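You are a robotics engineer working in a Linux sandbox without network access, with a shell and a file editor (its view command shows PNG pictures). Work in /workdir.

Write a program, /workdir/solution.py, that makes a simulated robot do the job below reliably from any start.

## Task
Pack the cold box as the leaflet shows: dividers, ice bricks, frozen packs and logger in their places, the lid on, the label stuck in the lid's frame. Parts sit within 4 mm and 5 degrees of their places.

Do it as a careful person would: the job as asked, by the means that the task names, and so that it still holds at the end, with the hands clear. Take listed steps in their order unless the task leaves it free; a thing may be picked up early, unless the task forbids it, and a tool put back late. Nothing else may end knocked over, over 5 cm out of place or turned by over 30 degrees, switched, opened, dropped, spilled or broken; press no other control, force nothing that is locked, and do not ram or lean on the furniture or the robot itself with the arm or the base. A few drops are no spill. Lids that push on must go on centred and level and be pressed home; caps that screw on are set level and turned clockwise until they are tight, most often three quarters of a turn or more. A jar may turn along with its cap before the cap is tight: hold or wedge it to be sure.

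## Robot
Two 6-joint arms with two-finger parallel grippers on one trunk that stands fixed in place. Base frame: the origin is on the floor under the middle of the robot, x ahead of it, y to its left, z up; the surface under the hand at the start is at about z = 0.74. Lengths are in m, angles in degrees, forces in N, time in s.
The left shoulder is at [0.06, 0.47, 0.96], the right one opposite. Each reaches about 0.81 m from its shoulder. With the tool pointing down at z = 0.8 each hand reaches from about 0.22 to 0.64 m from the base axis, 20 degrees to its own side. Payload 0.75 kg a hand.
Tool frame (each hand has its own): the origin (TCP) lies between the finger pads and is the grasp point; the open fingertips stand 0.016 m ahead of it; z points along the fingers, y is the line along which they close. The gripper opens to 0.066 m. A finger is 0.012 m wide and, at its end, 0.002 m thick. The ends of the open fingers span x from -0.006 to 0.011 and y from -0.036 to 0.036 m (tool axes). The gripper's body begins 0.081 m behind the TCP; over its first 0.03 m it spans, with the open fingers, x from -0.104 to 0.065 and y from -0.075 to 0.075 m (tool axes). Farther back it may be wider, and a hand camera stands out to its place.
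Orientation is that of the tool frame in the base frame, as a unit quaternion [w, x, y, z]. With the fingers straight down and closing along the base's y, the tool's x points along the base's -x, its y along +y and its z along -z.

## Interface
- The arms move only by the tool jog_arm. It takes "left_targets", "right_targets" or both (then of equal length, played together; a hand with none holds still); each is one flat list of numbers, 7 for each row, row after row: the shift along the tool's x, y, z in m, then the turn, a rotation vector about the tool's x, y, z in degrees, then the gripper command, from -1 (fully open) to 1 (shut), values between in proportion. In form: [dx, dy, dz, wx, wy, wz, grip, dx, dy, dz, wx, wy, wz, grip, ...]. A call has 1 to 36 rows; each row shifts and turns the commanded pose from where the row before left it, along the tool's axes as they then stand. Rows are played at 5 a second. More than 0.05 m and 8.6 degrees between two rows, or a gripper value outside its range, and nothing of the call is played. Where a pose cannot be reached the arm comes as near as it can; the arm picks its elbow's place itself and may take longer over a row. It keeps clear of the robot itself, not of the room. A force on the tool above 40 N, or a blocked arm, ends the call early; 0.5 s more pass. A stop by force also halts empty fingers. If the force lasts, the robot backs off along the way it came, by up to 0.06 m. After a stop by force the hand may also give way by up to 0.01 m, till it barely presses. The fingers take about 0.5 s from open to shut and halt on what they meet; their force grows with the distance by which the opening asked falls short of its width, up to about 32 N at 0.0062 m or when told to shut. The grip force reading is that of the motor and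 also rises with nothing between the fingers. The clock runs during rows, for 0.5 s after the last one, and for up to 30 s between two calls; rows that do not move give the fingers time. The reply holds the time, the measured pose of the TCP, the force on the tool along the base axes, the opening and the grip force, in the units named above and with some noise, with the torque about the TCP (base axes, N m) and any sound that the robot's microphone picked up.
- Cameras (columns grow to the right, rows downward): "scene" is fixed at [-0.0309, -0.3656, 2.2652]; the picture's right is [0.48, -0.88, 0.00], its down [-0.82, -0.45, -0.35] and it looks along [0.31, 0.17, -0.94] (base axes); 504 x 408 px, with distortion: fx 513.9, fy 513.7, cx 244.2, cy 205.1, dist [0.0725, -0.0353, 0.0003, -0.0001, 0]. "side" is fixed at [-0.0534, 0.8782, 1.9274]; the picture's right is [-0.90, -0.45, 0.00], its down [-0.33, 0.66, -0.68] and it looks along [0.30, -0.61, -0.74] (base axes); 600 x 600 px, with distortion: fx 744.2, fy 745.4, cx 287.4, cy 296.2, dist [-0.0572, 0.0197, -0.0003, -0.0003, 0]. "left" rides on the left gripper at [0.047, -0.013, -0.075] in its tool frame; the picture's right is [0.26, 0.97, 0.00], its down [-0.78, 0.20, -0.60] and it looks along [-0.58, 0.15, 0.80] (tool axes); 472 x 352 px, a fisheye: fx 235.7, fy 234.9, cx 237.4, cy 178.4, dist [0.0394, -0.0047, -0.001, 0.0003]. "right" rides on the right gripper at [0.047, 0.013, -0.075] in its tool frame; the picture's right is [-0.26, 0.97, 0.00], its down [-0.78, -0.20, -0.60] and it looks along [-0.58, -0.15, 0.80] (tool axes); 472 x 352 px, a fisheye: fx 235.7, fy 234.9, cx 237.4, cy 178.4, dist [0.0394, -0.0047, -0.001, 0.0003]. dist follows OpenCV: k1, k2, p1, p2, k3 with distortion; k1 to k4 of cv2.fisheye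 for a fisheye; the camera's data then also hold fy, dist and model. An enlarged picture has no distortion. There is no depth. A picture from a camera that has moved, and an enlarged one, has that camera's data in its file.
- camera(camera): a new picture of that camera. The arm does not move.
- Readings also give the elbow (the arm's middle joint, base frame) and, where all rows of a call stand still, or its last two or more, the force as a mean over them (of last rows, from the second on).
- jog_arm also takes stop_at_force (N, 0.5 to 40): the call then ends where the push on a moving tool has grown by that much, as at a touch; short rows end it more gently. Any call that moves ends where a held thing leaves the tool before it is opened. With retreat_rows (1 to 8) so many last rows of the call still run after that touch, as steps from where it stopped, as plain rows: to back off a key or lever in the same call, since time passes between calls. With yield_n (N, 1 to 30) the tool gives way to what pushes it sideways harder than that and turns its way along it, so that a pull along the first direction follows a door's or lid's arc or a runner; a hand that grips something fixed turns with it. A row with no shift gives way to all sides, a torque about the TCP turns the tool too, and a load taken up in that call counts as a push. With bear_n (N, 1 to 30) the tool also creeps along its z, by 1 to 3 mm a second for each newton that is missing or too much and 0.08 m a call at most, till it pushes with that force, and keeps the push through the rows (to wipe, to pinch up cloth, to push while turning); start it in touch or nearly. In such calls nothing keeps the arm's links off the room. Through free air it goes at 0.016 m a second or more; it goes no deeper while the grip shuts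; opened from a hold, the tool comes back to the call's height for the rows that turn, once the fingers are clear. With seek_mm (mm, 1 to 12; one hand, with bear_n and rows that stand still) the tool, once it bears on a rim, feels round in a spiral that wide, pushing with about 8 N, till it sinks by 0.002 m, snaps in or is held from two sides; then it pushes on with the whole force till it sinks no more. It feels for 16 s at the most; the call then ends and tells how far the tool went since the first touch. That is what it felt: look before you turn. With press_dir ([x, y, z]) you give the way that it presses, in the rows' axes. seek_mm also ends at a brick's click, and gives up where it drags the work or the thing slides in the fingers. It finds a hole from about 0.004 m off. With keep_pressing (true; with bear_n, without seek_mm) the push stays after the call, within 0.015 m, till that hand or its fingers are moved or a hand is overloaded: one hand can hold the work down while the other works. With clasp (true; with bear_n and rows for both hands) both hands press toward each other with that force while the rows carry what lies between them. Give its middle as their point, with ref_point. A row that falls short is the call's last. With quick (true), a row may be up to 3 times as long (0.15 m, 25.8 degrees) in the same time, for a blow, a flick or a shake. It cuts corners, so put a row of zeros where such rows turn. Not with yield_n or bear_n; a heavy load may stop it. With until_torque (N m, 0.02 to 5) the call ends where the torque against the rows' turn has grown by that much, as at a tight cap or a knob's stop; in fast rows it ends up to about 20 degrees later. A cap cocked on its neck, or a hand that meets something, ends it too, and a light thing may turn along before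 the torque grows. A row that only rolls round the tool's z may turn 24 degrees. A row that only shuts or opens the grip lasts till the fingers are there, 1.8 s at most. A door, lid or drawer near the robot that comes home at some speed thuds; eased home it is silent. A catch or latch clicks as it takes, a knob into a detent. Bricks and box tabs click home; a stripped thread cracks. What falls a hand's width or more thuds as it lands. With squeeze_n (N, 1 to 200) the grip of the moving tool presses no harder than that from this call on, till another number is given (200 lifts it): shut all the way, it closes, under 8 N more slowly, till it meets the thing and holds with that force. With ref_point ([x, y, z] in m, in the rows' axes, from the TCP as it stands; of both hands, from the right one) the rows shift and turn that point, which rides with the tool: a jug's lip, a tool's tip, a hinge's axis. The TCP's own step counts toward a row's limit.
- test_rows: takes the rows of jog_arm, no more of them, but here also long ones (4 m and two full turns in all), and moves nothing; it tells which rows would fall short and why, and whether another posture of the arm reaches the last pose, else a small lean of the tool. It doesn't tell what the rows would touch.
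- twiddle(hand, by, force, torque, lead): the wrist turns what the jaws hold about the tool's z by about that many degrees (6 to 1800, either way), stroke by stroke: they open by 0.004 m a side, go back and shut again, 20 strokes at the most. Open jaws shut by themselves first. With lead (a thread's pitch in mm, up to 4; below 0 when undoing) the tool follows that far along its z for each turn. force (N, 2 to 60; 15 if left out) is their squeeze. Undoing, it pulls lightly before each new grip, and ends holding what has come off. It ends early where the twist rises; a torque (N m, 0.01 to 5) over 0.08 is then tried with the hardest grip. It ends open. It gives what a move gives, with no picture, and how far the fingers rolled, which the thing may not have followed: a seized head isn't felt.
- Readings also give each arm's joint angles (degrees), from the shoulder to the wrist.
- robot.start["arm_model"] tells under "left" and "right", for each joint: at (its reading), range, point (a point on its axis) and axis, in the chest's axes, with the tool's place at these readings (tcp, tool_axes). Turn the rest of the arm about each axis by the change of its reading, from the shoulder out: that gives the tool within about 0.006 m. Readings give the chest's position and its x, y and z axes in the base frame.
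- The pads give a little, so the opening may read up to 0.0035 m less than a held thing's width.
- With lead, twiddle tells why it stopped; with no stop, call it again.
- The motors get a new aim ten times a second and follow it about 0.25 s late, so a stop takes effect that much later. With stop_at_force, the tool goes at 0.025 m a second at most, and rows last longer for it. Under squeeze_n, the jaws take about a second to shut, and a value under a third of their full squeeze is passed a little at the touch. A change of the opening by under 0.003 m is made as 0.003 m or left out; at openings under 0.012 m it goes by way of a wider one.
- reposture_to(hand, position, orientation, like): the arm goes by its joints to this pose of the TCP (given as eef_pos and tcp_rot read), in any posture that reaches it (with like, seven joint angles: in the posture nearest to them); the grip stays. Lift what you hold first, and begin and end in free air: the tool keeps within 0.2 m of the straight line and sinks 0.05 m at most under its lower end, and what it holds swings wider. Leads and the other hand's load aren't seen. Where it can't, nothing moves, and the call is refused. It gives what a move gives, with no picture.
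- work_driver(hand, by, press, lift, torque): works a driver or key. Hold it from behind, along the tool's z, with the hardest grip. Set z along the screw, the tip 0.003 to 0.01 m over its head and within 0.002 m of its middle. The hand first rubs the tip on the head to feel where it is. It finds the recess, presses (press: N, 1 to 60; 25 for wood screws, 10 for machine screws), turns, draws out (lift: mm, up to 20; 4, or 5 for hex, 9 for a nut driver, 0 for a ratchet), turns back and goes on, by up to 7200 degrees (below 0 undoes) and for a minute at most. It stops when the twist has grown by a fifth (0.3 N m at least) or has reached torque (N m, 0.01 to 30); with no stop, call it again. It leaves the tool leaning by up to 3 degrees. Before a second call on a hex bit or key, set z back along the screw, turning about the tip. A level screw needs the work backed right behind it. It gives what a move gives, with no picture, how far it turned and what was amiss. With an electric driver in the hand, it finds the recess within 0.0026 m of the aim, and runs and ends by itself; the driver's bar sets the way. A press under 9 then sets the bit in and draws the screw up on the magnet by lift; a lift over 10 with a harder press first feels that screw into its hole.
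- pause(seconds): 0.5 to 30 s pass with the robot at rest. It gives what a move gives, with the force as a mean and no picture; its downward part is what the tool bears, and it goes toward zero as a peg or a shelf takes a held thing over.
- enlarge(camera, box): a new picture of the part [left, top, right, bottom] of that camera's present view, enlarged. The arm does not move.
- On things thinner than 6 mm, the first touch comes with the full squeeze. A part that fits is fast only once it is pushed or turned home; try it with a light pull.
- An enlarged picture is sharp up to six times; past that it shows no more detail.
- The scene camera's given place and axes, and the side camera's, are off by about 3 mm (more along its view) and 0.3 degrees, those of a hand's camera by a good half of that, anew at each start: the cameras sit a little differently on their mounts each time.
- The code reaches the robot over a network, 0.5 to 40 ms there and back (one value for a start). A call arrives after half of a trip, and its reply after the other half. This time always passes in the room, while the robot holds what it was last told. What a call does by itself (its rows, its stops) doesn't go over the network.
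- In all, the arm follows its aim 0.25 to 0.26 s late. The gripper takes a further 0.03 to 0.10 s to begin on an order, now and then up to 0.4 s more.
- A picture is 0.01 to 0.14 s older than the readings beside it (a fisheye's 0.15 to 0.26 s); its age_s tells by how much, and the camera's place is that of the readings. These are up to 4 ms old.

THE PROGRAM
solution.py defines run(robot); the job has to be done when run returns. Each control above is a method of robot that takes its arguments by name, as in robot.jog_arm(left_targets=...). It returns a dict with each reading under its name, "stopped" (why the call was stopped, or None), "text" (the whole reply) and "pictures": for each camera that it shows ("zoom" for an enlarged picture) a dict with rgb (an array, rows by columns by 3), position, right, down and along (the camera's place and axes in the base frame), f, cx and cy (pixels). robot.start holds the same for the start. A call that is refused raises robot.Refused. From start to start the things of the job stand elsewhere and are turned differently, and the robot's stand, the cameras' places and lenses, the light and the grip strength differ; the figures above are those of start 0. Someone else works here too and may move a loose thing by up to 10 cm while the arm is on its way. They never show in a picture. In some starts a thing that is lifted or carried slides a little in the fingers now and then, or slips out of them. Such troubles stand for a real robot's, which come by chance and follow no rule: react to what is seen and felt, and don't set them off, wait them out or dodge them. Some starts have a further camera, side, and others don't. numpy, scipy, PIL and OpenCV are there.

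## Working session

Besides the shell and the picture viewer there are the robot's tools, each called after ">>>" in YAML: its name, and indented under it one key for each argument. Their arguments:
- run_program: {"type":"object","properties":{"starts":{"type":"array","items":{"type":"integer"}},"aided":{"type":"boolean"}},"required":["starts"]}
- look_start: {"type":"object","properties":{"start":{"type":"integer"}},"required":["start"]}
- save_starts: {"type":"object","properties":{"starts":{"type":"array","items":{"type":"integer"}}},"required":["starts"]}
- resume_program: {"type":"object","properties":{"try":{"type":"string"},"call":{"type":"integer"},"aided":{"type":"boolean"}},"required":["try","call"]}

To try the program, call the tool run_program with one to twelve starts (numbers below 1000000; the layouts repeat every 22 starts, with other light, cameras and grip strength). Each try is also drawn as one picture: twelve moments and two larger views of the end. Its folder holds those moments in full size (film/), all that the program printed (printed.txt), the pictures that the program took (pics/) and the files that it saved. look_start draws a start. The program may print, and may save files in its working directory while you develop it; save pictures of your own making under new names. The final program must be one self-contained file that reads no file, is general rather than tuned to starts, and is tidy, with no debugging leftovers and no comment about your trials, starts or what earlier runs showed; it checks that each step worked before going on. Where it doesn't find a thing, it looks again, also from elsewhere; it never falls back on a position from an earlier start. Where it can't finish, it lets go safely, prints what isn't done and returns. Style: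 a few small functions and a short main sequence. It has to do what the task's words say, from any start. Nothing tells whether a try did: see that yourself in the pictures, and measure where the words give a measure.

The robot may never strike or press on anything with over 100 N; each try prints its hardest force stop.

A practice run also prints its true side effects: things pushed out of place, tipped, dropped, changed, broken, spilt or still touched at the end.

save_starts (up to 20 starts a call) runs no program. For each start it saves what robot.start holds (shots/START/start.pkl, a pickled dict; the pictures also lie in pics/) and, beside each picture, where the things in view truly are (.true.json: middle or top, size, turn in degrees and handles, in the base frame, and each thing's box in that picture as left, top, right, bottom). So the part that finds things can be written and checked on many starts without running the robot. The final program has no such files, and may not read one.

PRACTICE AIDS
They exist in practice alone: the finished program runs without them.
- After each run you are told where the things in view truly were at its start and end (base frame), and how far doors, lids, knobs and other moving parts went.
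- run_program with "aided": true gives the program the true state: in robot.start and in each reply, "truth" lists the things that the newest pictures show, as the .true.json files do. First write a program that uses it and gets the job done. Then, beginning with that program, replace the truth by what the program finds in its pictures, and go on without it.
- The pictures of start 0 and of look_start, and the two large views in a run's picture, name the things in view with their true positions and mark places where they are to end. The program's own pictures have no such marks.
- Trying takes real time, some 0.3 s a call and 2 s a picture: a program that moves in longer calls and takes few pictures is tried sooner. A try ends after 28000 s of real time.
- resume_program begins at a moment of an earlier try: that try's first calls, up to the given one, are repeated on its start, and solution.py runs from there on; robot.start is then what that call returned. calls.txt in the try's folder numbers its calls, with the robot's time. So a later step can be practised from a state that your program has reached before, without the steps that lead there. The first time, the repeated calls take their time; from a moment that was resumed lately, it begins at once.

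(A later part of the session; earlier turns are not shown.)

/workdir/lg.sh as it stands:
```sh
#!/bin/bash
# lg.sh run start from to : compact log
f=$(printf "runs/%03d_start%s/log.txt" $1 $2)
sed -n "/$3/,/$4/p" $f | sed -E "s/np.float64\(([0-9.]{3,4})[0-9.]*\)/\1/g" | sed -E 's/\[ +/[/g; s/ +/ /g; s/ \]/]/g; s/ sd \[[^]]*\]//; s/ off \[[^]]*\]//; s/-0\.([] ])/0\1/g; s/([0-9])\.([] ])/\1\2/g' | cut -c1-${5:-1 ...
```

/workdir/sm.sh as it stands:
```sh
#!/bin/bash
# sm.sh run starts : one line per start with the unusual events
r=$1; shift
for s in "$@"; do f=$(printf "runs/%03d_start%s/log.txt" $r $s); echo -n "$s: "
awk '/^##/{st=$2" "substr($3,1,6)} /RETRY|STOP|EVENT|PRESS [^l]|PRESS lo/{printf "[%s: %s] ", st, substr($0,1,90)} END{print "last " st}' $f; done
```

>>> run_program:
  starts: [38,40,42,48,28,25,31,22,23,33,35,41]
  aided: true

```text
start 38: the program ran to its end; ended at 979 s after 457 calls; force stops 0; side effects: none; picture: runs/029_start38/film.png
truly, at the start (base frame, m): card divider middle [0.356, -0.229, 0.799], turned -80.0 degrees; card divider middle [0.363, -0.269, 0.799], turned -80.0 degrees; card divider middle [0.37, -0.308, 0.799], turned -80.0 degrees; card divider middle [0.378, -0.348, 0.799], turned -80.0 degrees; card divider middle [0.385, -0.387, 0.799], turned -80.0 degrees; card divider middle [0.392, -0.426, 0.799], turned -80.0 degrees; ice brick middle [0.643, 0.317, 0.805], turned -104.0 degrees; ice brick middle [0.629, 0.261, 0.805], turned -104.0 degrees; ice brick middle [0.615, 0.204, 0.805], turned -104.0 degrees; frozen portion pack middle [0.368, 0.442, 0.808], turned -88.0 degrees; frozen portion pack middle [0.366, 0.378, 0.808], turned -88.0 degrees; frozen portion pack middle [0.364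, 0.314, 0.808], turned -88.0 degrees; frozen portion pack middle [0.362, 0.25, 0.808], turned -88.0 degrees; temperature logger middle [0.588, -0.211, 0.782], turned -96.0 degrees; cold box lid middle [0.646, -0.012, 0.765], turned -90.0 degrees; shipping label middle [0.548, -0.395, 0.815], turned -87.0 degrees
truly, at the end (base frame, m): card divider middle [0.41, 0.094, 0.818], turned -90.0 degrees; card divider middle [0.41, 0.056, 0.818], turned -90.0 degrees; card divider middle [0.41, 0.017, 0.818], turned -90.0 degrees; card divider middle [0.411, -0.012, 0.818], turned -90.0 degrees; card divider middle [0.412, -0.088, 0.818], turned -90.0 degrees; card divider middle [0.411, -0.05, 0.818], turned -90.0 degrees; ice brick middle [0.412, 0.002, 0.824], turned -90.0 degrees; ice brick middle [0.411, 0.109, 0.824], turned -90.0 degrees; ice brick middle [0.413, -0.101, 0.824], turned -90.0 degrees; frozen portion pack middle [0.411, 0.077, 0.827], turned -91.0 degrees; frozen portion pack middle [0.41, 0.04, 0.827], turned -93.0 degrees; frozen portion pack middle [0.412, -0.029, 0.827], turned -91.0 degrees; frozen portion pack middle [0.412, -0.068, 0.827], turned -103.0 degrees; temperature logger middle [0.411, -0.135, 0.845], turned -90.0 degrees; cold box lid middle [0.455, -0.018, 0.926], turned -93.0 degrees; shipping label middle [0.548, -0.395, 0.815], turned -87.0 degrees
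Trouble: the fingers missed the lid
Trouble: the lid is not down in its place
Trouble: no lid is to be seen
Trouble: no lid is to be seen
Trouble: no lid is to be seen
Not done: lid, label

start 40: the program ran to its end; ended at 1021 s after 465 calls; force stops 0; side effects: none; picture: runs/029_start40/film.png
truly, at the start (base frame, m): card divider middle [0.355, -0.22, 0.799], turned -94.0 degrees; card divider middle [0.352, -0.26, 0.799], turned -94.0 degrees; card divider middle [0.349, -0.3, 0.799], turned -94.0 degrees; card divider middle [0.346, -0.34, 0.799], turned -94.0 degrees; card divider middle [0.343, -0.38, 0.799], turned -94.0 degrees; card divider middle [0.34, -0.42, 0.799], turned -94.0 degrees; ice brick middle [0.609, 0.341, 0.805], turned -82.0 degrees; ice brick middle [0.617, 0.283, 0.805], turned -82.0 degrees; ice brick middle [0.625, 0.226, 0.805], turned -82.0 degrees; frozen portion pack middle [0.418, 0.439, 0.808], turned -99.0 degrees; frozen portion pack middle [0.404, 0.377, 0.808], turned -99.0 degrees; frozen portion pack middle [0.39, 0.314, 0.808], turned -99.0 degrees; frozen portion pack middle [0.376, 0.252, 0.808], turned -99.0 degrees; temperature logger middle [0.603, -0.202, 0.782], turned -65.0 degrees; cold box lid middle [0.645, 0.019, 0.765], turned -92.0 degrees; shipping label middle [0.549, -0.345, 0.815], turned -100.0 degrees
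truly, at the end (base frame, m): card divider middle [0.411, 0.093, 0.818], turned -90.0 degrees; card divider middle [0.41, 0.056, 0.818], turned -90.0 degrees; card divider middle [0.411, 0.017, 0.818], turned -90.0 degrees; card divider middle [0.41, -0.012, 0.818], turned -90.0 degrees; card divider middle [0.412, -0.051, 0.818], turned -90.0 degrees; card divider middle [0.41, -0.088, 0.818], turned -90.0 degrees; ice brick middle [0.409, 0.11, 0.824], turned -90.0 degrees; ice brick middle [0.414, 0.003, 0.824], turned -90.0 degrees; ice brick middle [0.411, -0.102, 0.824], turned -90.0 degrees; frozen portion pack middle [0.41, -0.029, 0.827], turned -88.0 degrees; frozen portion pack middle [0.412, 0.076, 0.827], turned -88.0 degrees; frozen portion pack middle [0.413, 0.038, 0.827], turned -87.0 degrees; frozen portion pack middle [0.413, -0.07, 0.827], turned -87.0 degrees; temperature logger middle [0.411, -0.135, 0.845], turned -91.0 degrees; cold box lid middle [0.41, -0.017, 0.92], turned -90.0 degrees; shipping label middle [0.411, -0.017, 0.925], turned -90.0 degrees
Trouble: the pack slipped out
Trouble: the right arm was stopped
The box is packed.

start 42: the program ran to its end; ended at 980 s after 482 calls; force stops 0; side effects: none; picture: runs/029_start42/film.png
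truly, at the start (base frame, m): card divider middle [0.406, -0.227, 0.799], turned -93.0 degrees; card divider middle [0.404, -0.267, 0.799], turned -93.0 degrees; card divider middle [0.402, -0.307, 0.799], turned -93.0 degrees; card divider middle [0.401, -0.346, 0.799], turned -93.0 degrees; card divider middle [0.399, -0.386, 0.799], turned -93.0 degrees; card divider middle [0.397, -0.426, 0.799], turned -93.0 degrees; ice brick middle [0.604, 0.326, 0.805], turned -77.0 degrees; ice brick middle [0.618, 0.269, 0.805], turned -77.0 degrees; ice brick middle [0.631, 0.213, 0.805], turned -77.0 degrees; frozen portion pack middle [0.399, 0.416, 0.808], turned -87.0 degrees; frozen portion pack middle [0.398, 0.352, 0.808], turned -87.0 degrees; frozen portion pack middle [0.397, 0.288, 0.808], turned -87.0 degrees; frozen portion pack middle [0.397, 0.224, 0.808], turned -87.0 degrees; temperature logger middle [0.631, -0.229, 0.782], turned -62.0 degrees; cold box lid middle [0.65, -0.02, 0.765], turned -93.0 degrees; shipping label middle [0.606, -0.446, 0.815], turned -55.0 degrees
truly, at the end (base frame, m): card divider middle [0.411, -0.087, 0.818], turned -90.0 degrees; card divider middle [0.412, 0.095, 0.818], turned -90.0 degrees; card divider middle [0.411, 0.057, 0.818], turned -90.0 degrees; card divider middle [0.411, 0.019, 0.818], turned -90.0 degrees; card divider middle [0.41, -0.011, 0.818], turned -90.0 degrees; card divider middle [0.411, -0.049, 0.818], turned -90.0 degrees; ice brick middle [0.411, 0.004, 0.824], turned -90.0 degrees; ice brick middle [0.413, 0.111, 0.824], turned -90.0 degrees; ice brick middle [0.409, -0.102, 0.824], turned -90.0 degrees; frozen portion pack middle [0.414, 0.038, 0.827], turned -75.0 degrees; frozen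 portion pack middle [0.409, -0.028, 0.827], turned -87.0 degrees; frozen portion pack middle [0.493, 0.289, 0.827], turned 4.0 degrees; frozen portion pack middle [0.413, -0.068, 0.827], turned -85.0 degrees; temperature logger middle [0.631, -0.229, 0.782], turned -62.0 degrees; cold box lid middle [0.65, -0.02, 0.765], turned -93.0 degrees; shipping label middle [0.606, -0.446, 0.815], turned -55.0 degrees
Trouble: the pack does not go in
Trouble: no pack is to be seen
Trouble: no pack is to be seen
Trouble: no pack is to be seen
Trouble: no pack is to be seen
Trouble: no pack is to be seen
Not done: pack, logger, lid, label

start 48: the program ran to its end; ended at 942 s after 431 calls; force stops 0; side effects: none; picture: runs/029_start48/film.png
truly, at the start (base frame, m): card divider middle [0.393, -0.265, 0.799], turned -92.0 degrees; card divider middle [0.391, -0.305, 0.799], turned -92.0 degrees; card divider middle [0.39, -0.345, 0.799], turned -92.0 degrees; card divider middle [0.388, -0.385, 0.799], turned -92.0 degrees; card divider middle [0.386, -0.425, 0.799], turned -92.0 degrees; card divider middle [0.385, -0.465, 0.799], turned -92.0 degrees; ice brick middle [0.659, 0.323, 0.805], turned -91.0 degrees; ice brick middle [0.659, 0.265, 0.805], turned -91.0 degrees; ice brick middle [0.658, 0.207, 0.805], turned -91.0 degrees; frozen portion pack middle [0.438, 0.405, 0.808], turned -74.0 degrees; frozen portion pack middle [0.452, 0.342, 0.808], turned -74.0 degrees; frozen portion pack middle [0.465, 0.279, 0.808], turned -74.0 degrees; frozen portion pack middle [0.479, 0.217, 0.808], turned -74.0 degrees; temperature logger middle [0.636, -0.233, 0.782], turned -98.0 degrees; cold box lid middle [0.64, -0.004, 0.765], turned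 -90.0 degrees; shipping label middle [0.59, -0.413, 0.815], turned -113.0 degrees
truly, at the end (base frame, m): card divider middle [0.41, 0.094, 0.818], turned -90.0 degrees; card divider middle [0.411, 0.056, 0.818], turned -90.0 degrees; card divider middle [0.411, 0.018, 0.818], turned -90.0 degrees; card divider middle [0.41, -0.088, 0.818], turned -90.0 degrees; card divider middle [0.411, -0.051, 0.818], turned -90.0 degrees; card divider middle [0.41, -0.012, 0.818], turned -90.0 degrees; ice brick middle [0.412, 0.11, 0.824], turned -90.0 degrees; ice brick middle [0.413, 0.005, 0.824], turned -90.0 degrees; ice brick middle [0.414, -0.102, 0.824], turned -90.0 degrees; frozen portion pack middle [0.412, -0.069, 0.827], turned -98.0 degrees; frozen portion pack middle [0.414, -0.032, 0.827], turned -90.0 degrees; frozen portion pack middle [0.412, 0.039, 0.827], turned -90.0 degrees; frozen portion pack middle [0.414, 0.076, 0.827], turned -89.0 degrees; temperature logger middle [0.412, -0.134, 0.845], turned -90.0 degrees; cold box lid middle [0.41, -0.017, 0.92], turned -90.0 degrees; shipping label middle [0.411, -0.017, 0.925], turned -90.0 degrees
The box is packed.

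start 28: the program ran to its end; ended at 932 s after 422 calls; force stops 0; side effects: none; picture: runs/029_start28/film.png
truly, at the start (base frame, m): card divider middle [0.406, -0.24, 0.799], turned -87.0 degrees; card divider middle [0.408, -0.28, 0.799], turned -87.0 degrees; card divider middle [0.41, -0.32, 0.799], turned -87.0 degrees; card divider middle [0.412, -0.36, 0.799], turned -87.0 degrees; card divider middle [0.413, -0.4, 0.799], turned -87.0 degrees; card divider middle [0.415, -0.44, 0.799], turned -87.0 degrees; ice brick middle [0.638, 0.32, 0.805], turned -74.0 degrees; ice brick middle [0.653, 0.264, 0.805], turned -74.0 degrees; ice brick middle [0.669, 0.208, 0.805], turned -74.0 degrees; frozen portion pack middle [0.355, 0.414, 0.808], turned -71.0 degrees; frozen portion pack middle [0.372, 0.352, 0.808], turned -71.0 degrees; frozen portion pack middle [0.388, 0.29, 0.808], turned -71.0 degrees; frozen portion pack middle [0.405, 0.228, 0.808], turned -71.0 degrees; temperature logger middle [0.58, -0.217, 0.782], turned -63.0 degrees; cold box lid middle [0.64, -0.02, 0.765], turned -90.0 degrees; shipping label middle [0.615, -0.375, 0.815], turned -77.0 degrees
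truly, at the end (base frame, m): card divider middle [0.412, 0.094, 0.818], turned -90.0 degrees; card divider middle [0.411, 0.056, 0.818], turned -90.0 degrees; card divider middle [0.411, 0.018, 0.818], turned -90.0 degrees; card divider middle [0.411, -0.012, 0.818], turned -90.0 degrees; card divider middle [0.412, -0.051, 0.818], turned -90.0 degrees; card divider middle [0.411, -0.088, 0.818], turned -90.0 degrees; ice brick middle [0.414, 0.004, 0.824], turned -90.0 degrees; ice brick middle [0.412, -0.104, 0.824], turned -90.0 degrees; ice brick middle [0.412, 0.11, 0.824], turned -90.0 degrees; frozen portion pack middle [0.414, 0.076, 0.827], turned -87.0 degrees; frozen portion pack middle [0.412, 0.039, 0.827], turned -87.0 degrees; frozen portion pack middle [0.41, -0.03, 0.827], turned -87.0 degrees; frozen portion pack middle [0.411, -0.07, 0.827], turned -87.0 degrees; cold box lid middle [0.413, -0.017, 0.92], turned -90.0 degrees; shipping label middle [0.413, -0.018, 0.925], turned -90.0 degrees; cold box middle [0.412, -0.016, 0.823], turned -90.0 degrees
The box is packed.

start 25: the program ran to its end; ended at 920 s after 428 calls; force stops 0; side effects: none; picture: runs/029_start25/film.png
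truly, at the start (base frame, m): card divider middle [0.399, -0.268, 0.799], turned -106.0 degrees; card divider middle [0.389, -0.306, 0.799], turned -106.0 degrees; card divider middle [0.378, -0.345, 0.799], turned -106.0 degrees; card divider middle [0.367, -0.383, 0.799], turned -106.0 degrees; card divider middle [0.356, -0.422, 0.799], turned -106.0 degrees; card divider middle [0.346, -0.46, 0.799], turned -106.0 degrees; ice brick middle [0.615, 0.317, 0.805], turned -62.0 degrees; ice brick middle [0.642, 0.265, 0.805], turned -62.0 degrees; ice brick middle [0.669, 0.214, 0.805], turned -62.0 degrees; frozen portion pack middle [0.433, 0.425, 0.808], turned -102.0 degrees; frozen portion pack middle [0.416, 0.363, 0.808], turned -102.0 degrees; frozen portion pack middle [0.4, 0.302, 0.808], turned -102.0 degrees; frozen portion pack middle [0.383, 0.24, 0.808], turned -102.0 degrees; temperature logger middle [0.524, -0.225, 0.782], turned -100.0 degrees; cold box lid middle [0.651, -0.015, 0.765], turned -90.0 degrees; shipping label middle [0.563, -0.373, 0.815], turned -89.0 degrees
truly, at the end (base frame, m): card divider middle [0.409, 0.095, 0.818], turned -90.0 degrees; card divider middle [0.409, 0.057, 0.818], turned -90.0 degrees; card divider middle [0.409, 0.018, 0.818], turned -90.0 degrees; card divider middle [0.409, -0.011, 0.818], turned -90.0 degrees; card divider middle [0.41, -0.05, 0.818], turned -90.0 degrees; card divider middle [0.409, -0.087, 0.818], turned -90.0 degrees; ice brick middle [0.413, 0.002, 0.824], turned -90.0 degrees; ice brick middle [0.413, 0.11, 0.824], turned -90.0 degrees; ice brick middle [0.408, -0.101, 0.824], turned -90.0 degrees; frozen portion pack middle [0.412, 0.078, 0.827], turned -88.0 degrees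; frozen portion pack middle [0.408, 0.04, 0.827], turned -81.0 degrees; frozen portion pack middle [0.412, -0.03, 0.827], turned -87.0 degrees; frozen portion pack middle [0.413, -0.07, 0.827], turned -87.0 degrees; cold box lid middle [0.412, -0.016, 0.92], turned -90.0 degrees; shipping label middle [0.415, -0.018, 0.925], turned -89.0 degrees; cold box middle [0.411, -0.015, 0.823], turned -90.0 degrees
The box is packed.

start 31: the program ran to its end; ended at 882 s after 410 calls; force stops 0; side effects: none; picture: runs/029_start31/film.png
truly, at the start (base frame, m): card divider middle [0.364, -0.23, 0.799], turned -94.0 degrees; card divider middle [0.361, -0.27, 0.799], turned -94.0 degrees; card divider middle [0.358, -0.31, 0.799], turned -94.0 degrees; card divider middle [0.356, -0.35, 0.799], turned -94.0 degrees; card divider middle [0.353, -0.39, 0.799], turned -94.0 degrees; card divider middle [0.35, -0.43, 0.799], turned -94.0 degrees; ice brick middle [0.608, 0.327, 0.805], turned -105.0 degrees; ice brick middle [0.593, 0.271, 0.805], turned -105.0 degrees; ice brick middle [0.579, 0.215, 0.805], turned -105.0 degrees; frozen portion pack middle [0.354, 0.426, 0.808], turned -80.0 degrees; frozen portion pack middle [0.362, 0.362, 0.808], turned -80.0 degrees; frozen portion pack middle [0.369, 0.299, 0.808], turned -80.0 degrees; frozen portion pack middle [0.376, 0.235, 0.808], turned -80.0 degrees; temperature logger middle [0.544, -0.302, 0.782], turned -92.0 degrees; cold box lid middle [0.651, -0.015, 0.765], turned -90.0 degrees; shipping label middle [0.554, -0.413, 0.815], turned -125.0 degrees
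truly, at the end (base frame, m): card divider middle [0.413, 0.093, 0.818], turned -90.0 degrees; card divider middle [0.411, 0.055, 0.818], turned -90.0 degrees; card divider middle [0.411, 0.018, 0.818], turned -90.0 degrees; card divider middle [0.412, -0.013, 0.818], turned -90.0 degrees; card divider middle [0.413, -0.05, 0.818], turned -90.0 degrees; card divider middle [0.411, -0.088, 0.818], turned -90.0 degrees; ice brick middle [0.411, 0.004, 0.824], turned -90.0 degrees; ice brick middle [0.41, 0.11, 0.824], turned -90.0 degrees; ice brick middle [0.41, -0.103, 0.824], turned -90.0 degrees; frozen portion pack middle [0.413, 0.076, 0.827], turned -86.0 degrees; frozen portion pack middle [0.414, 0.038, 0.827], turned -86.0 degrees; frozen portion pack middle [0.413, -0.031, 0.827], turned -79.0 degrees; frozen portion pack middle [0.413, -0.069, 0.827], turned -79.0 degrees; temperature logger middle [0.412, -0.135, 0.845], turned -91.0 degrees; cold box lid middle [0.413, -0.017, 0.92], turned -90.0 degrees; shipping label middle [0.414, -0.019, 0.925], turned -91.0 degrees
The box is packed.

start 22: the program ran to its end; ended at 941 s after 430 calls; force stops 0; side effects: none; picture: runs/029_start22/film.png
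truly, at the start (base frame, m): card divider middle [0.36, -0.284, 0.799], turned -84.0 degrees; card divider middle [0.364, -0.324, 0.799], turned -84.0 degrees; card divider middle [0.368, -0.364, 0.799], turned -84.0 degrees; card divider middle [0.373, -0.403, 0.799], turned -84.0 degrees; card divider middle [0.377, -0.443, 0.799], turned -84.0 degrees; card divider middle [0.381, -0.483, 0.799], turned -84.0 degrees; ice brick middle [0.571, 0.321, 0.805], turned -86.0 degrees; ice brick middle [0.575, 0.263, 0.805], turned -86.0 degrees; ice brick middle [0.579, 0.205, 0.805], turned -86.0 degrees; frozen portion pack middle [0.345, 0.434, 0.808], turned -69.0 degrees; frozen portion pack middle [0.364, 0.373, 0.808], turned -69.0 degrees; frozen portion pack middle [0.383, 0.311, 0.808], turned -69.0 degrees; frozen portion pack middle [0.402, 0.25, 0.808], turned -69.0 degrees; temperature logger middle [0.597, -0.278, 0.782], turned -83.0 degrees; cold box lid middle [0.655, -0.019, 0.765], turned -86.0 degrees; shipping label middle [0.566, -0.388, 0.815], turned -84.0 degrees
truly, at the end (base frame, m): card divider middle [0.413, 0.094, 0.818], turned -90.0 degrees; card divider middle [0.411, 0.055, 0.818], turned -90.0 degrees; card divider middle [0.412, 0.017, 0.818], turned -90.0 degrees; card divider middle [0.411, -0.05, 0.818], turned -90.0 degrees; card divider middle [0.411, -0.089, 0.818], turned -90.0 degrees; card divider middle [0.411, -0.013, 0.818], turned -90.0 degrees; ice brick middle [0.415, -0.105, 0.824], turned -90.0 degrees; ice brick middle [0.414, 0.109, 0.824], turned -90.0 degrees; ice brick middle [0.415, 0.001, 0.824], turned -90.0 degrees; frozen portion pack middle [0.413, 0.076, 0.827], turned -90.0 degrees; frozen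 portion pack middle [0.414, 0.038, 0.827], turned -89.0 degrees; frozen portion pack middle [0.413, -0.031, 0.827], turned -95.0 degrees; frozen portion pack middle [0.411, -0.067, 0.827], turned -89.0 degrees; temperature logger middle [0.412, -0.136, 0.845], turned -90.0 degrees; cold box lid middle [0.413, -0.017, 0.92], turned -90.0 degrees; shipping label middle [0.414, -0.016, 0.925], turned -90.0 degrees
Trouble: the pack slipped out
The box is packed.

start 23: the program ran to its end; ended at 1010 s after 451 calls; force stops 0; side effects: none; picture: runs/029_start23/film.png
truly, at the start (base frame, m): card divider middle [0.395, -0.287, 0.799], turned -81.0 degrees; card divider middle [0.402, -0.326, 0.799], turned -81.0 degrees; card divider middle [0.408, -0.366, 0.799], turned -81.0 degrees; card divider middle [0.414, -0.405, 0.799], turned -81.0 degrees; card divider middle [0.42, -0.445, 0.799], turned -81.0 degrees; card divider middle [0.427, -0.484, 0.799], turned -81.0 degrees; ice brick middle [0.575, 0.373, 0.805], turned -77.0 degrees; ice brick middle [0.588, 0.316, 0.805], turned -77.0 degrees; ice brick middle [0.601, 0.26, 0.805], turned -77.0 degrees; frozen portion pack middle [0.35, 0.403, 0.808], turned -87.0 degrees; frozen portion pack middle [0.349, 0.339, 0.808], turned -87.0 degrees; frozen portion pack middle [0.348, 0.275, 0.808], turned -87.0 degrees; frozen portion pack middle [0.348, 0.211, 0.808], turned -87.0 degrees; temperature logger middle [0.571, -0.296, 0.782], turned -87.0 degrees; cold box lid middle [0.663, 0.037, 0.765], turned -86.0 degrees; shipping label middle [0.595, -0.41, 0.815], turned -89.0 degrees
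truly, at the end (base frame, m): card divider middle [0.411, 0.094, 0.818], turned -90.0 degrees; card divider middle [0.41, 0.056, 0.818], turned -90.0 degrees; card divider middle [0.412, -0.088, 0.818], turned -90.0 degrees; card divider middle [0.412, -0.051, 0.818], turned -90.0 degrees; card divider middle [0.41, -0.012, 0.818], turned -90.0 degrees; card divider middle [0.41, 0.018, 0.818], turned -90.0 degrees; ice brick middle [0.409, -0.104, 0.824], turned -90.0 degrees; ice brick middle [0.413, 0.005, 0.824], turned -90.0 degrees; ice brick middle [0.414, 0.11, 0.824], turned -90.0 degrees; frozen portion pack middle [0.412, 0.075, 0.827], turned -88.0 degrees; frozen portion pack middle [0.413, 0.039, 0.827], turned -88.0 degrees; frozen portion pack middle [0.412, -0.03, 0.827], turned -88.0 degrees; frozen portion pack middle [0.414, -0.071, 0.827], turned -87.0 degrees; temperature logger middle [0.412, -0.135, 0.845], turned -89.0 degrees; cold box lid middle [0.41, -0.017, 0.92], turned -90.0 degrees; shipping label middle [0.411, -0.016, 0.926], turned -90.0 degrees
Trouble: the lid is not where it was
The box is packed.

start 33: the program ran to its end; ended at 922 s after 421 calls; force stops 0; side effects: none; picture: runs/029_start33/film.png
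truly, at the start (base frame, m): card divider middle [0.433, -0.269, 0.799], turned -104.0 degrees; card divider middle [0.423, -0.307, 0.799], turned -104.0 degrees; card divider middle [0.414, -0.346, 0.799], turned -104.0 degrees; card divider middle [0.404, -0.385, 0.799], turned -104.0 degrees; card divider middle [0.394, -0.424, 0.799], turned -104.0 degrees; card divider middle [0.384, -0.463, 0.799], turned -104.0 degrees; ice brick middle [0.6, 0.351, 0.805], turned -85.0 degrees; ice brick middle [0.606, 0.293, 0.805], turned -85.0 degrees; ice brick middle [0.611, 0.235, 0.805], turned -85.0 degrees; frozen portion pack middle [0.394, 0.444, 0.808], turned -98.0 degrees; frozen portion pack middle [0.381, 0.381, 0.808], turned -98.0 degrees; frozen portion pack middle [0.368, 0.319, 0.808], turned -98.0 degrees; frozen portion pack middle [0.354, 0.256, 0.808], turned -98.0 degrees; temperature logger middle [0.572, -0.238, 0.782], turned -81.0 degrees; cold box lid middle [0.658, 0.025, 0.765], turned -90.0 degrees; shipping label middle [0.584, -0.407, 0.815], turned -76.0 degrees
truly, at the end (base frame, m): card divider middle [0.409, 0.018, 0.818], turned -90.0 degrees; card divider middle [0.411, 0.095, 0.818], turned -90.0 degrees; card divider middle [0.409, 0.057, 0.818], turned -90.0 degrees; card divider middle [0.411, -0.087, 0.818], turned -90.0 degrees; card divider middle [0.409, -0.05, 0.818], turned -90.0 degrees; card divider middle [0.409, -0.011, 0.818], turned -90.0 degrees; ice brick middle [0.411, 0.111, 0.824], turned -90.0 degrees; ice brick middle [0.413, 0.005, 0.824], turned -90.0 degrees; ice brick middle [0.408, -0.102, 0.824], turned -90.0 degrees; frozen portion pack middle [0.41, 0.076, 0.827], turned -89.0 degrees; frozen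 portion pack middle [0.413, 0.039, 0.827], turned -89.0 degrees; frozen portion pack middle [0.413, -0.029, 0.827], turned -88.0 degrees; frozen portion pack middle [0.41, -0.068, 0.827], turned -90.0 degrees; temperature logger middle [0.411, -0.135, 0.845], turned -89.0 degrees; cold box lid middle [0.409, -0.016, 0.92], turned -90.0 degrees; shipping label middle [0.409, -0.016, 0.925], turned -90.0 degrees
The box is packed.

start 35: the program ran to its end; ended at 1239 s after 572 calls; force stops 0; side effects: none; picture: runs/029_start35/film.png
truly, at the start (base frame, m): card divider middle [0.44, -0.244, 0.799], turned -105.0 degrees; card divider middle [0.429, -0.283, 0.799], turned -105.0 degrees; card divider middle [0.419, -0.322, 0.799], turned -105.0 degrees; card divider middle [0.409, -0.36, 0.799], turned -105.0 degrees; card divider middle [0.399, -0.399, 0.799], turned -105.0 degrees; card divider middle [0.388, -0.438, 0.799], turned -105.0 degrees; ice brick middle [0.602, 0.365, 0.805], turned -104.0 degrees; ice brick middle [0.588, 0.309, 0.805], turned -104.0 degrees; ice brick middle [0.574, 0.253, 0.805], turned -104.0 degrees; frozen portion pack middle [0.378, 0.401, 0.808], turned -87.0 degrees; frozen portion pack middle [0.377, 0.337, 0.808], turned -87.0 degrees; frozen portion pack middle [0.377, 0.273, 0.808], turned -87.0 degrees; frozen portion pack middle [0.376, 0.209, 0.808], turned -87.0 degrees; temperature logger middle [0.571, -0.231, 0.782], turned -78.0 degrees; cold box lid middle [0.656, 0.02, 0.765], turned -91.0 degrees; shipping label middle [0.611, -0.358, 0.815], turned -81.0 degrees
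truly, at the end (base frame, m): card divider middle [0.411, -0.014, 0.818], turned -90.0 degrees; card divider middle [0.412, 0.017, 0.818], turned -90.0 degrees; card divider middle [0.413, 0.092, 0.818], turned -90.0 degrees; card divider middle [0.412, 0.056, 0.818], turned -90.0 degrees; card divider middle [0.412, -0.051, 0.818], turned -90.0 degrees; card divider middle [0.413, -0.089, 0.818], turned -90.0 degrees; ice brick middle [0.412, 0.002, 0.824], turned -90.0 degrees; ice brick middle [0.413, 0.11, 0.824], turned -90.0 degrees; ice brick middle [0.41, -0.102, 0.824], turned -90.0 degrees; frozen portion pack middle [0.412, 0.074, 0.827], turned -85.0 degrees; frozen portion pack middle [0.414, 0.039, 0.827], turned -87.0 degrees; frozen portion pack middle [0.413, -0.032, 0.827], turned -83.0 degrees; frozen portion pack middle [0.411, -0.069, 0.827], turned -83.0 degrees; temperature logger middle [0.413, -0.135, 0.845], turned -91.0 degrees; cold box lid middle [0.413, -0.017, 0.92], turned -90.0 degrees; shipping label middle [0.415, -0.015, 0.925], turned -90.0 degrees
Trouble: the pack slipped out
Trouble: the pack does not go in
Trouble: the pack slipped out
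The box is packed.

start 41: the program ran to its end; ended at 884 s after 443 calls; force stops 1, the hardest at 42 N; side effects: none; picture: runs/029_start41/film.png
truly, at the start (base frame, m): card divider middle [0.412, -0.216, 0.799], turned -91.0 degrees; card divider middle [0.412, -0.256, 0.799], turned -91.0 degrees; card divider middle [0.411, -0.296, 0.799], turned -91.0 degrees; card divider middle [0.411, -0.336, 0.799], turned -91.0 degrees; card divider middle [0.41, -0.376, 0.799], turned -91.0 degrees; card divider middle [0.41, -0.416, 0.799], turned -91.0 degrees; ice brick middle [0.677, 0.31, 0.805], turned -127.0 degrees; ice brick middle [0.642, 0.263, 0.805], turned -127.0 degrees; ice brick middle [0.607, 0.217, 0.805], turned -127.0 degrees; frozen portion pack middle [0.403, 0.391, 0.808], turned -89.0 degrees; frozen portion pack middle [0.4, 0.327, 0.808], turned -89.0 degrees; frozen portion pack middle [0.397, 0.263, 0.808], turned -89.0 degrees; frozen portion pack middle [0.395, 0.199, 0.808], turned -89.0 degrees; temperature logger middle [0.577, -0.209, 0.782], turned -81.0 degrees; cold box lid middle [0.651, -0.015, 0.765], turned -90.0 degrees; shipping label middle [0.572, -0.371, 0.815], turned -83.0 degrees
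truly, at the end (base frame, m): card divider middle [0.409, -0.087, 0.818], turned -90.0 degrees; card divider middle [0.412, 0.096, 0.818], turned -90.0 degrees; card divider middle [0.411, 0.058, 0.818], turned -90.0 degrees; card divider middle [0.41, 0.019, 0.818], turned -90.0 degrees; card divider middle [0.409, -0.049, 0.818], turned -90.0 degrees; card divider middle [0.41, -0.012, 0.818], turned -90.0 degrees; ice brick middle [0.41, -0.101, 0.824], turned -91.0 degrees; ice brick middle [0.411, 0.112, 0.824], turned -90.0 degrees; ice brick middle [0.414, 0.004, 0.824], turned -90.0 degrees; frozen portion pack middle [0.409, -0.066, 0.827], turned -86.0 degrees; frozen portion pack middle [0.409, -0.03, 0.827], turned -87.0 degrees; frozen portion pack middle [0.412, 0.041, 0.827], turned -86.0 degrees; frozen portion pack middle [0.257, 0.201, 0.805], turned 0.0 degrees; temperature logger middle [0.577, -0.209, 0.782], turned -81.0 degrees; cold box lid middle [0.651, -0.015, 0.765], turned -90.0 degrees; shipping label middle [0.572, -0.371, 0.815], turned -83.0 degrees
Trouble: the pack does not go in
Trouble: the left arm was stopped
Trouble: no pack is to be seen
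Trouble: no pack is to be seen
Trouble: no pack is to be seen
Trouble: no pack is to be seen
Not done: pack, logger, lid, label
```

```bash
cd /workdir; ./sm.sh 29 38 40 42 48 28 25 31 22 23 33 35 41 | sed -E 's/\[[a-z]+ [-0-9.]*: STOP[^]]*\]//g; s/; the commanded pose[^]]*//g' | cut -c1-900; ./lg.sh 29 38 "SAVE logger0" "PRESS" 140 | grep -v "^ loc\|shipping" | tail -42
```

```text
38: [brick 0.124: RETRY] [lid 0: EVENT the fingers missed the lid] [lid 0: EVENT wider look] [lid 0: EVENT wider look] [lid 0: EVENT wider look] [lid 0: EVENT the lid is not down in its place] [lid 0: EVENT not seen lid] [lid 0: EVENT not seen lid] [lid 0: EVENT not seen lid] [lid 0: EVENT no lid is to be seen] [lid 0: EVENT not seen lid] [lid 0: EVENT not seen lid] [lid 0: EVENT not seen lid] [lid 0: EVENT no lid is to be seen] [lid 0: EVENT not seen lid] [lid 0: EVENT not seen lid] [lid 0: EVENT not seen lid] [lid 0: EVENT no lid is to be seen] last lid 0
40: [divider -0.035: RETRY] [pack -0.016: EVENT stopped in row 5 (left hand): the held thing left the tool]  [pack -0.016: EVENT the pack slipped out] [logger -0.119: EVENT right hand out of reach, approached as far as the arm can: row 5 (row 5: the arm is ]  [27.2, 55.0, 0.0, ] [logger -0.119: EVENT the right arm was stopped] [label : RETRY label] last label 
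42: [pack -0.054: EVENT wider look] [pack -0.016: RETRY] [pack -0.016: EVENT wider look] [pack -0.016: EVENT wider look] [pack -0.016: EVENT wider look] [pack -0.016: RETRY] [pack -0.016: EVENT wider look] [pack -0.016: EVENT wider look] [pack -0.016: EVENT wider look] [pack -0.016: RETRY] [pack -0.016: EVENT wider look] [pack -0.016: EVENT wider look] [pack -0.016: EVENT wider look] [pack -0.016: RETRY] [pack -0.016: EVENT wider look] [pack -0.016: EVENT wider look] [pack -0.016: EVENT wider look] [pack -0.016: RETRY] [pack -0.016: EVENT wider look] [pack -0.016: EVENT wider look] [pack -0.016: EVENT wider look] [pack -0.016: RETRY] [pack -0.016: EVENT the pack does not go in] [pack 0.09: EVENT not seen pack] [pack 0.09: EVENT not seen pack] [pack 0.09: EVENT not seen pack] [pack 0.09: EVENT no pack is to be seen] [pack 0.09: EVENT not seen pack] [pack 0.09: EVENT not seen pack] [pack 0
48: [pack 0.09: RETRY] [pack 0.09: RETRY] [lid 0: EVENT wider look] last label 
28: [label : RETRY label] last label 
25: [lid 0: EVENT wider look] [lid 0: EVENT wider look] [label : RETRY label] last label 
31: last label 
22: [pack -0.054: EVENT stopped in row 6 (left hand): the held thing left the tool]  [pack -0.054: EVENT the pack slipped out] last label 
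23: [brick -0.088: RETRY] [lid 0: EVENT the lid is not where it was] [lid 0: EVENT wider look] [lid 0: EVENT wider look] [lid 0: EVENT wider look] [lid 0: RETRY] [lid 0: EVENT wider look] last label 
33: [label : RETRY label] last label 
35: [pack 0.052: EVENT stopped in row 6 (left hand): the held thing left the tool]  [pack 0.052: EVENT the pack slipped out] [pack 0.052: RETRY] [pack 0.052: EVENT wider look] [pack 0.052: EVENT wider look] [pack 0.052: EVENT wider look] [pack 0.052: RETRY] [pack 0.052: EVENT wider look] [pack 0.052: EVENT wider look] [pack 0.052: EVENT wider look] [pack 0.052: RETRY] [pack 0.052: EVENT wider look] [pack 0.052: EVENT wider look] [pack 0.052: EVENT wider look] [pack 0.052: RETRY] [pack 0.052: EVENT wider look] [pack 0.052: EVENT wider look] [pack 0.052: EVENT wider look] [pack 0.052: RETRY] [pack 0.052: EVENT wider look] [pack 0.052: EVENT wider look] [pack 0.052: EVENT wider look] [pack 0.052: RETRY] [pack 0.052: EVENT the pack does not go in] [pack 0.09: EVENT stopped in row 6 (left hand): the held thing left the tool]  [pack 0.09: EVENT the pack slipped out] [label : RETRY label] [labe
41: [pack 0.09: RETRY] [pack 0.09: EVENT wider look] [pack 0.09: EVENT wider look] [pack 0.09: EVENT wider look] [pack 0.09: RETRY] [pack 0.09: EVENT wider look] [pack 0.09: EVENT wider look] [pack 0.09: EVENT wider look] [pack 0.09: RETRY] [pack 0.09: EVENT wider look] [pack 0.09: EVENT wider look] [pack 0.09: EVENT wider look] [pack 0.09: RETRY] [pack 0.09: EVENT wider look] [pack 0.09: EVENT wider look] [pack 0.09: EVENT wider look] [pack 0.09: RETRY] [pack 0.09: EVENT wider look] [pack 0.09: EVENT wider look] [pack 0.09: EVENT wider look] [pack 0.09: RETRY] [pack 0.09: EVENT the pack does not go in] [pack 0.09: EVENT stopped in row 23 (left hand): the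 force on the tool passed its limit at 42 N (the r]  [pack 0.09: EVENT the left arm was stopped] [pack 0.09: EVENT not seen pack] [pack 0.09: EVENT not seen pack] [pack 0.09: EVENT not seen pack] [pack 0.09: EVENT no pack is to be seen] 
 mv l 804.5 [0.406 0.254 1.097] miss [-1 -0.7 -0.6 -0.3 0 -0.4] F [-0.2 -1.7 -5.1] 0.0661
 grip r 0.0061 0.0
 mv r 808.4 [0.61 -0.11 0.969] miss [-10.8 -8 -1 -0.1 0 -0.1] F [15.9 12.5 0.4] 0.0061
 mv l 814.3 [0.152 0.172 1.029] miss [2.3 1.8 -0.9 0.2 -1.4 0.2] F [2.9 6.6 -3.4] 0.0661
 mv r 819.5 [0.149 -0.173 1.028] miss [-0.8 -2.6 -2.2 0.3 -1.7 -0.3] F [0.6 -3.2 -1.5] 0.0061
## lid 0
survey lid [700.5 -30 770 0 0 0.1] [1] [534] # 116
 plan 0.099 right 0 [15 35 -0.044 -0.01 0.073 0.035 0.007]
 mv l 843.1 [0.405 0.253 1.073] miss [-1.5 0.5 -1.7 -0.4 0.4 -0.2] F [-8.9 0.2 -2.4] 0.0661
 see l 0.78 None box [405.8 -17.6 -0.2] bo0.78/584 di0.51/43 br0.97/39 br1.00/44 lo1.00/20 la0.99/77 pa0.56/35 pa0.40/25 pa0.76/54 pa0.81/54 # 117
 mv r 850.5 [0.65 -0.118 0.848] miss [-0.1 0.9 -4.3 -0.1 0.5 0] F [1 1.1 3.7] 0.0661
 see r 0.89 [-0.2 -0.7 0.5 0 0.2 -0.1] box [405.8 -17.6 -0.2] li0.89/349 # 118
 TRUE [0.705, -0.026, 0.765] -90.0 0 [0.74, 0.79] est-true [0.5 0.1 0.5] rot [0 0.2 0.3]
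 mv r 852.3 [0.649 -0.117 0.817] miss [-1.4 2.3 -3.5 0 0.6 0.4] F [1.6 0.4 4.1] 0.0441
 mv r 853.8 [0.652 -0.118 0.795] miss [1.7 2 4.6 0.4 -0.4 0.2] F [-4.1 -1.7 7.3] 0.0438
 grip r 0.0264 33.4
 in hand [-2.724 0 -4.904 0 0.747 0]
 mv r 857.2 [0.653 -0.121 0.859] miss [-0.1 -2.7 -6.1 -0.3 0.5 -0.2] F [4.5 2.2 -6.7] 0.0232
 mv r 861.8 [0.356 -0.108 0.989] miss [-1.5 -1.4 0 0.2 -0.6 -0.1] F [6.6 9 -1.3] 0.0232
 lower 0.03 lean 0.0 foot [-0.7 -1.3 30.9 0.2 -0.6 -0.1]
 mv r 863.1 [0.357 -0.108 0.975] miss [-0.3 -1.6 1.5 -0.2 -0.7 -0.3] F [0.4 0 4] 0.0232
 lower 0.015 lean 0.0 foot [0.9 -2 16.9 -0.2 -0.7 -0.3]
 see l 0.4 [-7.9 -0.2 -6.8 3.8 -0.3 0] box [405.9 -17.5 -0.2] bo0.87/131 di0.44/38 pa0.83/52 li0.40/181 # 119
 see r 0.22 [-7.5 0.2 -10.8 3.8 -0.3 -0.2] box [406 -17.1 -0.2] la0.94/47 li0.22/65 # 120
 TRUE [0.415, -0.015, 0.963] -90.0 13 [0.903, 1.024] est-true [-12.6 -2.3 -23.8] rot [4 -0.9 -0.3]
EVENT wider look
 see l 0.45 [-6.5 0.1 5.2 6.3 0.8 0.2] box [406 -16.8 -0.2] bo0.80/176 di0.65/51 di0.38/34 pa0.76/51 pa0.94/64 li0.45/175 # 121
 see r 0.15 [-6.2 -0.4 5.8 6.3 0.7 0.2] box [406 -16.9 -0.2] la0.90/45 li0.15/38 # 122
 TRUE [0.415, -0.015, 0.963] -90.0 13 [0.902, 1.023] est-true [-18.6 -1.4 -20.5] rot [10 -0.2 0]
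EVENT wider look
 see l 0.42 [-0.1 0.1 -1 0.1 0.3 0] box [406.1 -16.6 -0.2] bo0.80/176 di0.62/49 di0.39/35 pa0.77/51 pa0.93/63 li0.42/164 # 123
 see r 0.14 [0.8 0 0 0.2 0.3 -0.2] box [406.2 -16.7 -0.2] la0.90/45 li0.14/36 # 124
 TRUE [0.415, -0.015, 0.963] -90.0 13 [0.902, 1.023] est-true [-18.2 -1.4 -20.9] rot [10.1 0.2 -0.2]
EVENT wider look
 mv r 866.4 [0.37 -0.101 0.983] miss [-0.5 -2.6 0.6 -0.2 -0.2 -0.2] F [-4.7 -9.4 -2.9] 0.0232
 lower 0.003 lean 0.0 foot [0 -2.9 3.4 -0.2 -0.2 -0.2]
 mv r 872.0 [0.369 -0.1 0.967] miss [-1.4 -0.9 -2.4 -0.2 0 0] F [1 0.6 1.8] 0.0232
 lower -0.01 lean 0.0 foot [-1.3 -1.2 -12.7 -0.2 0 0]
 grip r 0.0302 0.1
 mv r 874.4 [0.369 -0.1 0.986] miss [0.7 -0.5 -0.3 -0.2 -0.4 0] F [1 0 -5.9] 0.0302
 in hand [-15.795 -0.593 -9.858 10.339 1.539 -0.073]
PRESS lid
```

```bash
cd /workdir && ./lg.sh 29 42 "## pack -0.016" "does not go" 120 | grep -v "^ loc\|shipping" | sed -E 's/ box \[.*(# [0-9]+)$/ \1/' | head -62
```

```text
## pack -0.016
 plan -0.111 left 1 [0 25 0 -0.121 0.002 0.008 0.01]
 mv l 560.6 [0.375 0.278 0.929] miss [-0.8 0.3 1.2 -1.1 -0.1 -0.3] F [0.2 -1.1 3.7] 0.0661
 see l 0.31 [0.1 -1.1 0 -0.2 0 0.3] # 84
 TRUE [0.397, 0.287, 0.808] -88.0 90 [0.744, 0.872] est-true [-0.7 -4 0] rot [-0.2 0 -0.3]
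 mv l 562.4 [0.382 0.277 0.897] miss [-1 -0.3 3.1 -1.4 -0.3 -0.3] F [2.2 -0.8 4.4] 0.0481
 mv l 564.1 [0.397 0.276 0.863] miss [-0.8 -1.1 0.6 -0.6 0 0.2] F [-5.7 2.7 1.7] 0.0481
 grip l 0.0252 32.6
 in hand [-0.318 0 -0.562 0 -0.118 0]
 mv l 567.6 [0.399 0.275 0.928] miss [1.7 -1.3 -4.3 -0.2 0.2 0.5] F [1 0.4 -8.6] 0.0252
 mv l 572.2 [0.412 -0.025 1.049] miss [1.7 -1.6 -3.6 0.2 0.2 0.6] F [-9.7 16.7 -8.1] 0.0252
 lower 0.03 lean 6.0 foot [1.4 -1.1 26.3 -5.8 0.2 0.6]
 mv l 573.6 [0.413 -0.027 1.032] miss [2.6 0.2 -6.2 0.6 0.2 0.3] F [-9.6 16.5 -7.9] 0.0252
 lower 0.015 lean 4.2 foot [2.3 1.5 8.7 -3.6 0.1 0.3]
 see r 0.65 [-0.4 -0.3 1 -0.2 -0.9 0.1] # 85
 see l 0.21 [-0.8 -0.8 0.2 -0.1 -0.6 -0.3] # 86
 TRUE [0.416, -0.022, 0.98] -73.0 89 [0.915, 1.045] est-true [-2.5 -1.6 -1.1] rot [-3.6 -0.5 0]
 mv l 575.9 [0.413 -0.027 1.025] miss [1.6 1.4 -1 0.3 -0.1 0.2] F [-3.6 7.6 -7.5] 0.0252
 lower 0.003 lean 3.5 foot [1.8 2.1 2 -3.2 -0.1 0.2]
 mv l 580.2 [0.411 -0.034 1.006] miss [-0.4 -2 0.6 -0.2 0 -0.1] F [-10.1 16.9 -7] 0.025
 lower -0.018 lean 1.5 foot [-0.5 -2.3 -17.4 -1.7 0 -0.1]
 mv l 581.8 [0.408 -0.042 0.999] miss [-3 -3.9 4.3 -0.2 -0.1 -0.7] F [6.9 -16.5 5.9] 0.025
 lower -0.029 lean 2.0 foot [-2.9 -4.4 -24.7 -2.2 -0.1 -0.7]
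 mv l 591.9 [0.407 -0.038 0.985] miss [-4.5 -2.7 11.2 -0.8 -0.2 -0.5] F [-11.3 18.2 -4.4] 0.0248
 lower -0.05 lean 0.0 foot [-4.1 -4.3 -38.7 -0.8 -0.2 -0.5]
RETRY
 mv l 593.7 [0.411 -0.022 1.05] miss [2.2 -0.5 -2.7 0.1 0.2 -0.4] F [12.2 -22.3 4.5] 0.0248
 lower 0.03 lean 5.2 foot [1.8 -0.3 27.2 -5.1 0.2 -0.4]
 mv l 595.0 [0.409 -0.023 1.035] miss [-0.2 1.1 -3.1 0.5 0.4 0] F [-10.4 18.1 -9] 0.0248
 lower 0.015 lean 3.7 foot [-1 2.1 11.9 -3.3 0.4 0]
 see r 0.26 [-4.6 0 6.1 0 3.3 0] # 87
 see l 0.18 [-4.5 0.6 5.9 -0.1 3.5 0.5] # 88
 TRUE [0.429, -0.018, 0.988] 0.0 89 [0.893, 1.082] est-true [-30.1 -1.2 -0.9] rot [-3.3 4 0.6]
EVENT wider look
 see r 0.31 [-0.7 0 1.6 0 -0.8 0] # 89
 see l 0.2 [-1.6 0.5 0.3 0.6 -1.6 0.4] # 90
 TRUE [0.429, -0.018, 0.988] 0.0 89 [0.893, 1.082] est-true [-29.9 0 -0.5] rot [-2.7 2.4 1]
EVENT wider look
 see r 0.29 [1.2 0 0.7 0 1.4 0] # 91
 see l 0.22 [1.5 0 0.2 0.2 1.4 -0.5] # 92
 TRUE [0.429, -0.018, 0.988] 0.0 89 [0.893, 1.082] est-true [-30.2 0.2 -0.2] rot [-2.5 3.7 0.5]
EVENT wider look
 mv l 600.0 [0.415 -0.033 1.023] miss [-0.5 -1.4 2.7 -0.2 -0.3 -0.3] F [-4.6 8.6 -3.1] 0.0248
 lower 0.003 lean 0.8 foot [0 -1.9 5.7 -1 -0.3 -0.3]
 mv l 605.0 [0.416 -0.034 0.996] miss [0.7 -0.7 -3.2 0 0 0.2] F [12.1 -21.7 1.4] 0.0248
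 lower -0.018 lean 0.0 foot [0.7 -0.7 -21.2 0 0 0.2]
 mv l 606.3 [0.416 -0.041 0.99] miss [0.7 -0.7 2.3 -0.4 -0.1 0.1] F [-9.7 16.8 -6.6] 0.0248
 lower -0.029 lean 0.0 foot [1 -1.5 -26.7 -0.4 -0.1 0.1]
 mv l 615.8 [0.403 -0.04 0.978] miss [-11.6 -6.5 10.9 -0.9 -0.3 -1.1] F [-2.8 1.1 -1.9] 0.0247
 lower -0.05 lean 0.0 foot [-10.9 -8.2 -39.1 -0.9 -0.3 -1.1]
RETRY
 mv l 617.6 [0.417 -0.03 1.046] miss [-0.7 0.3 -0.8 0 0.3 0.3] F [1 -2.7 -5.8] 0.0247
 lower 0.03 lean 5.0 foot [-1.2 0.3 29.2 -5 0.2 0.3]
 mv l 619.0 [0.418 -0.034 1.035] miss [0.8 -0.4 2.9 -0.3 -0.1 0] F [-1.4 1.4 0.8] 0.0247
 lower 0.015 lean 3.5 foot [1 -1.1 17.9 -3.8 -0.1 0]
 see r 0.14 [-0.7 0 0.2 0 1.4 0] # 93
 see l 0.22 [-0.5 -0.4 -0.4 0.4 1.3 0.2] # 94
 TRUE [0.445, -0.03, 0.99] 1.0 89 [0.892, 1.088] est-true [-35.2 -0.4 -4.1] rot [-3.4 1.2 0]
EVENT wider look
 see r 0.19 [-9.3 0 -1 0 -3.3 0] # 95
 see l 0.24 [-9.4 -0.2 -1.2 0.2 -2.9 0.4] # 96
 TRUE [0.445, -0.03, 0.99] 1.0 89 [0.892, 1.087] est-true [-41.2 -0.4 -5.3] rot [-3.2 -1.7 0.5]
```

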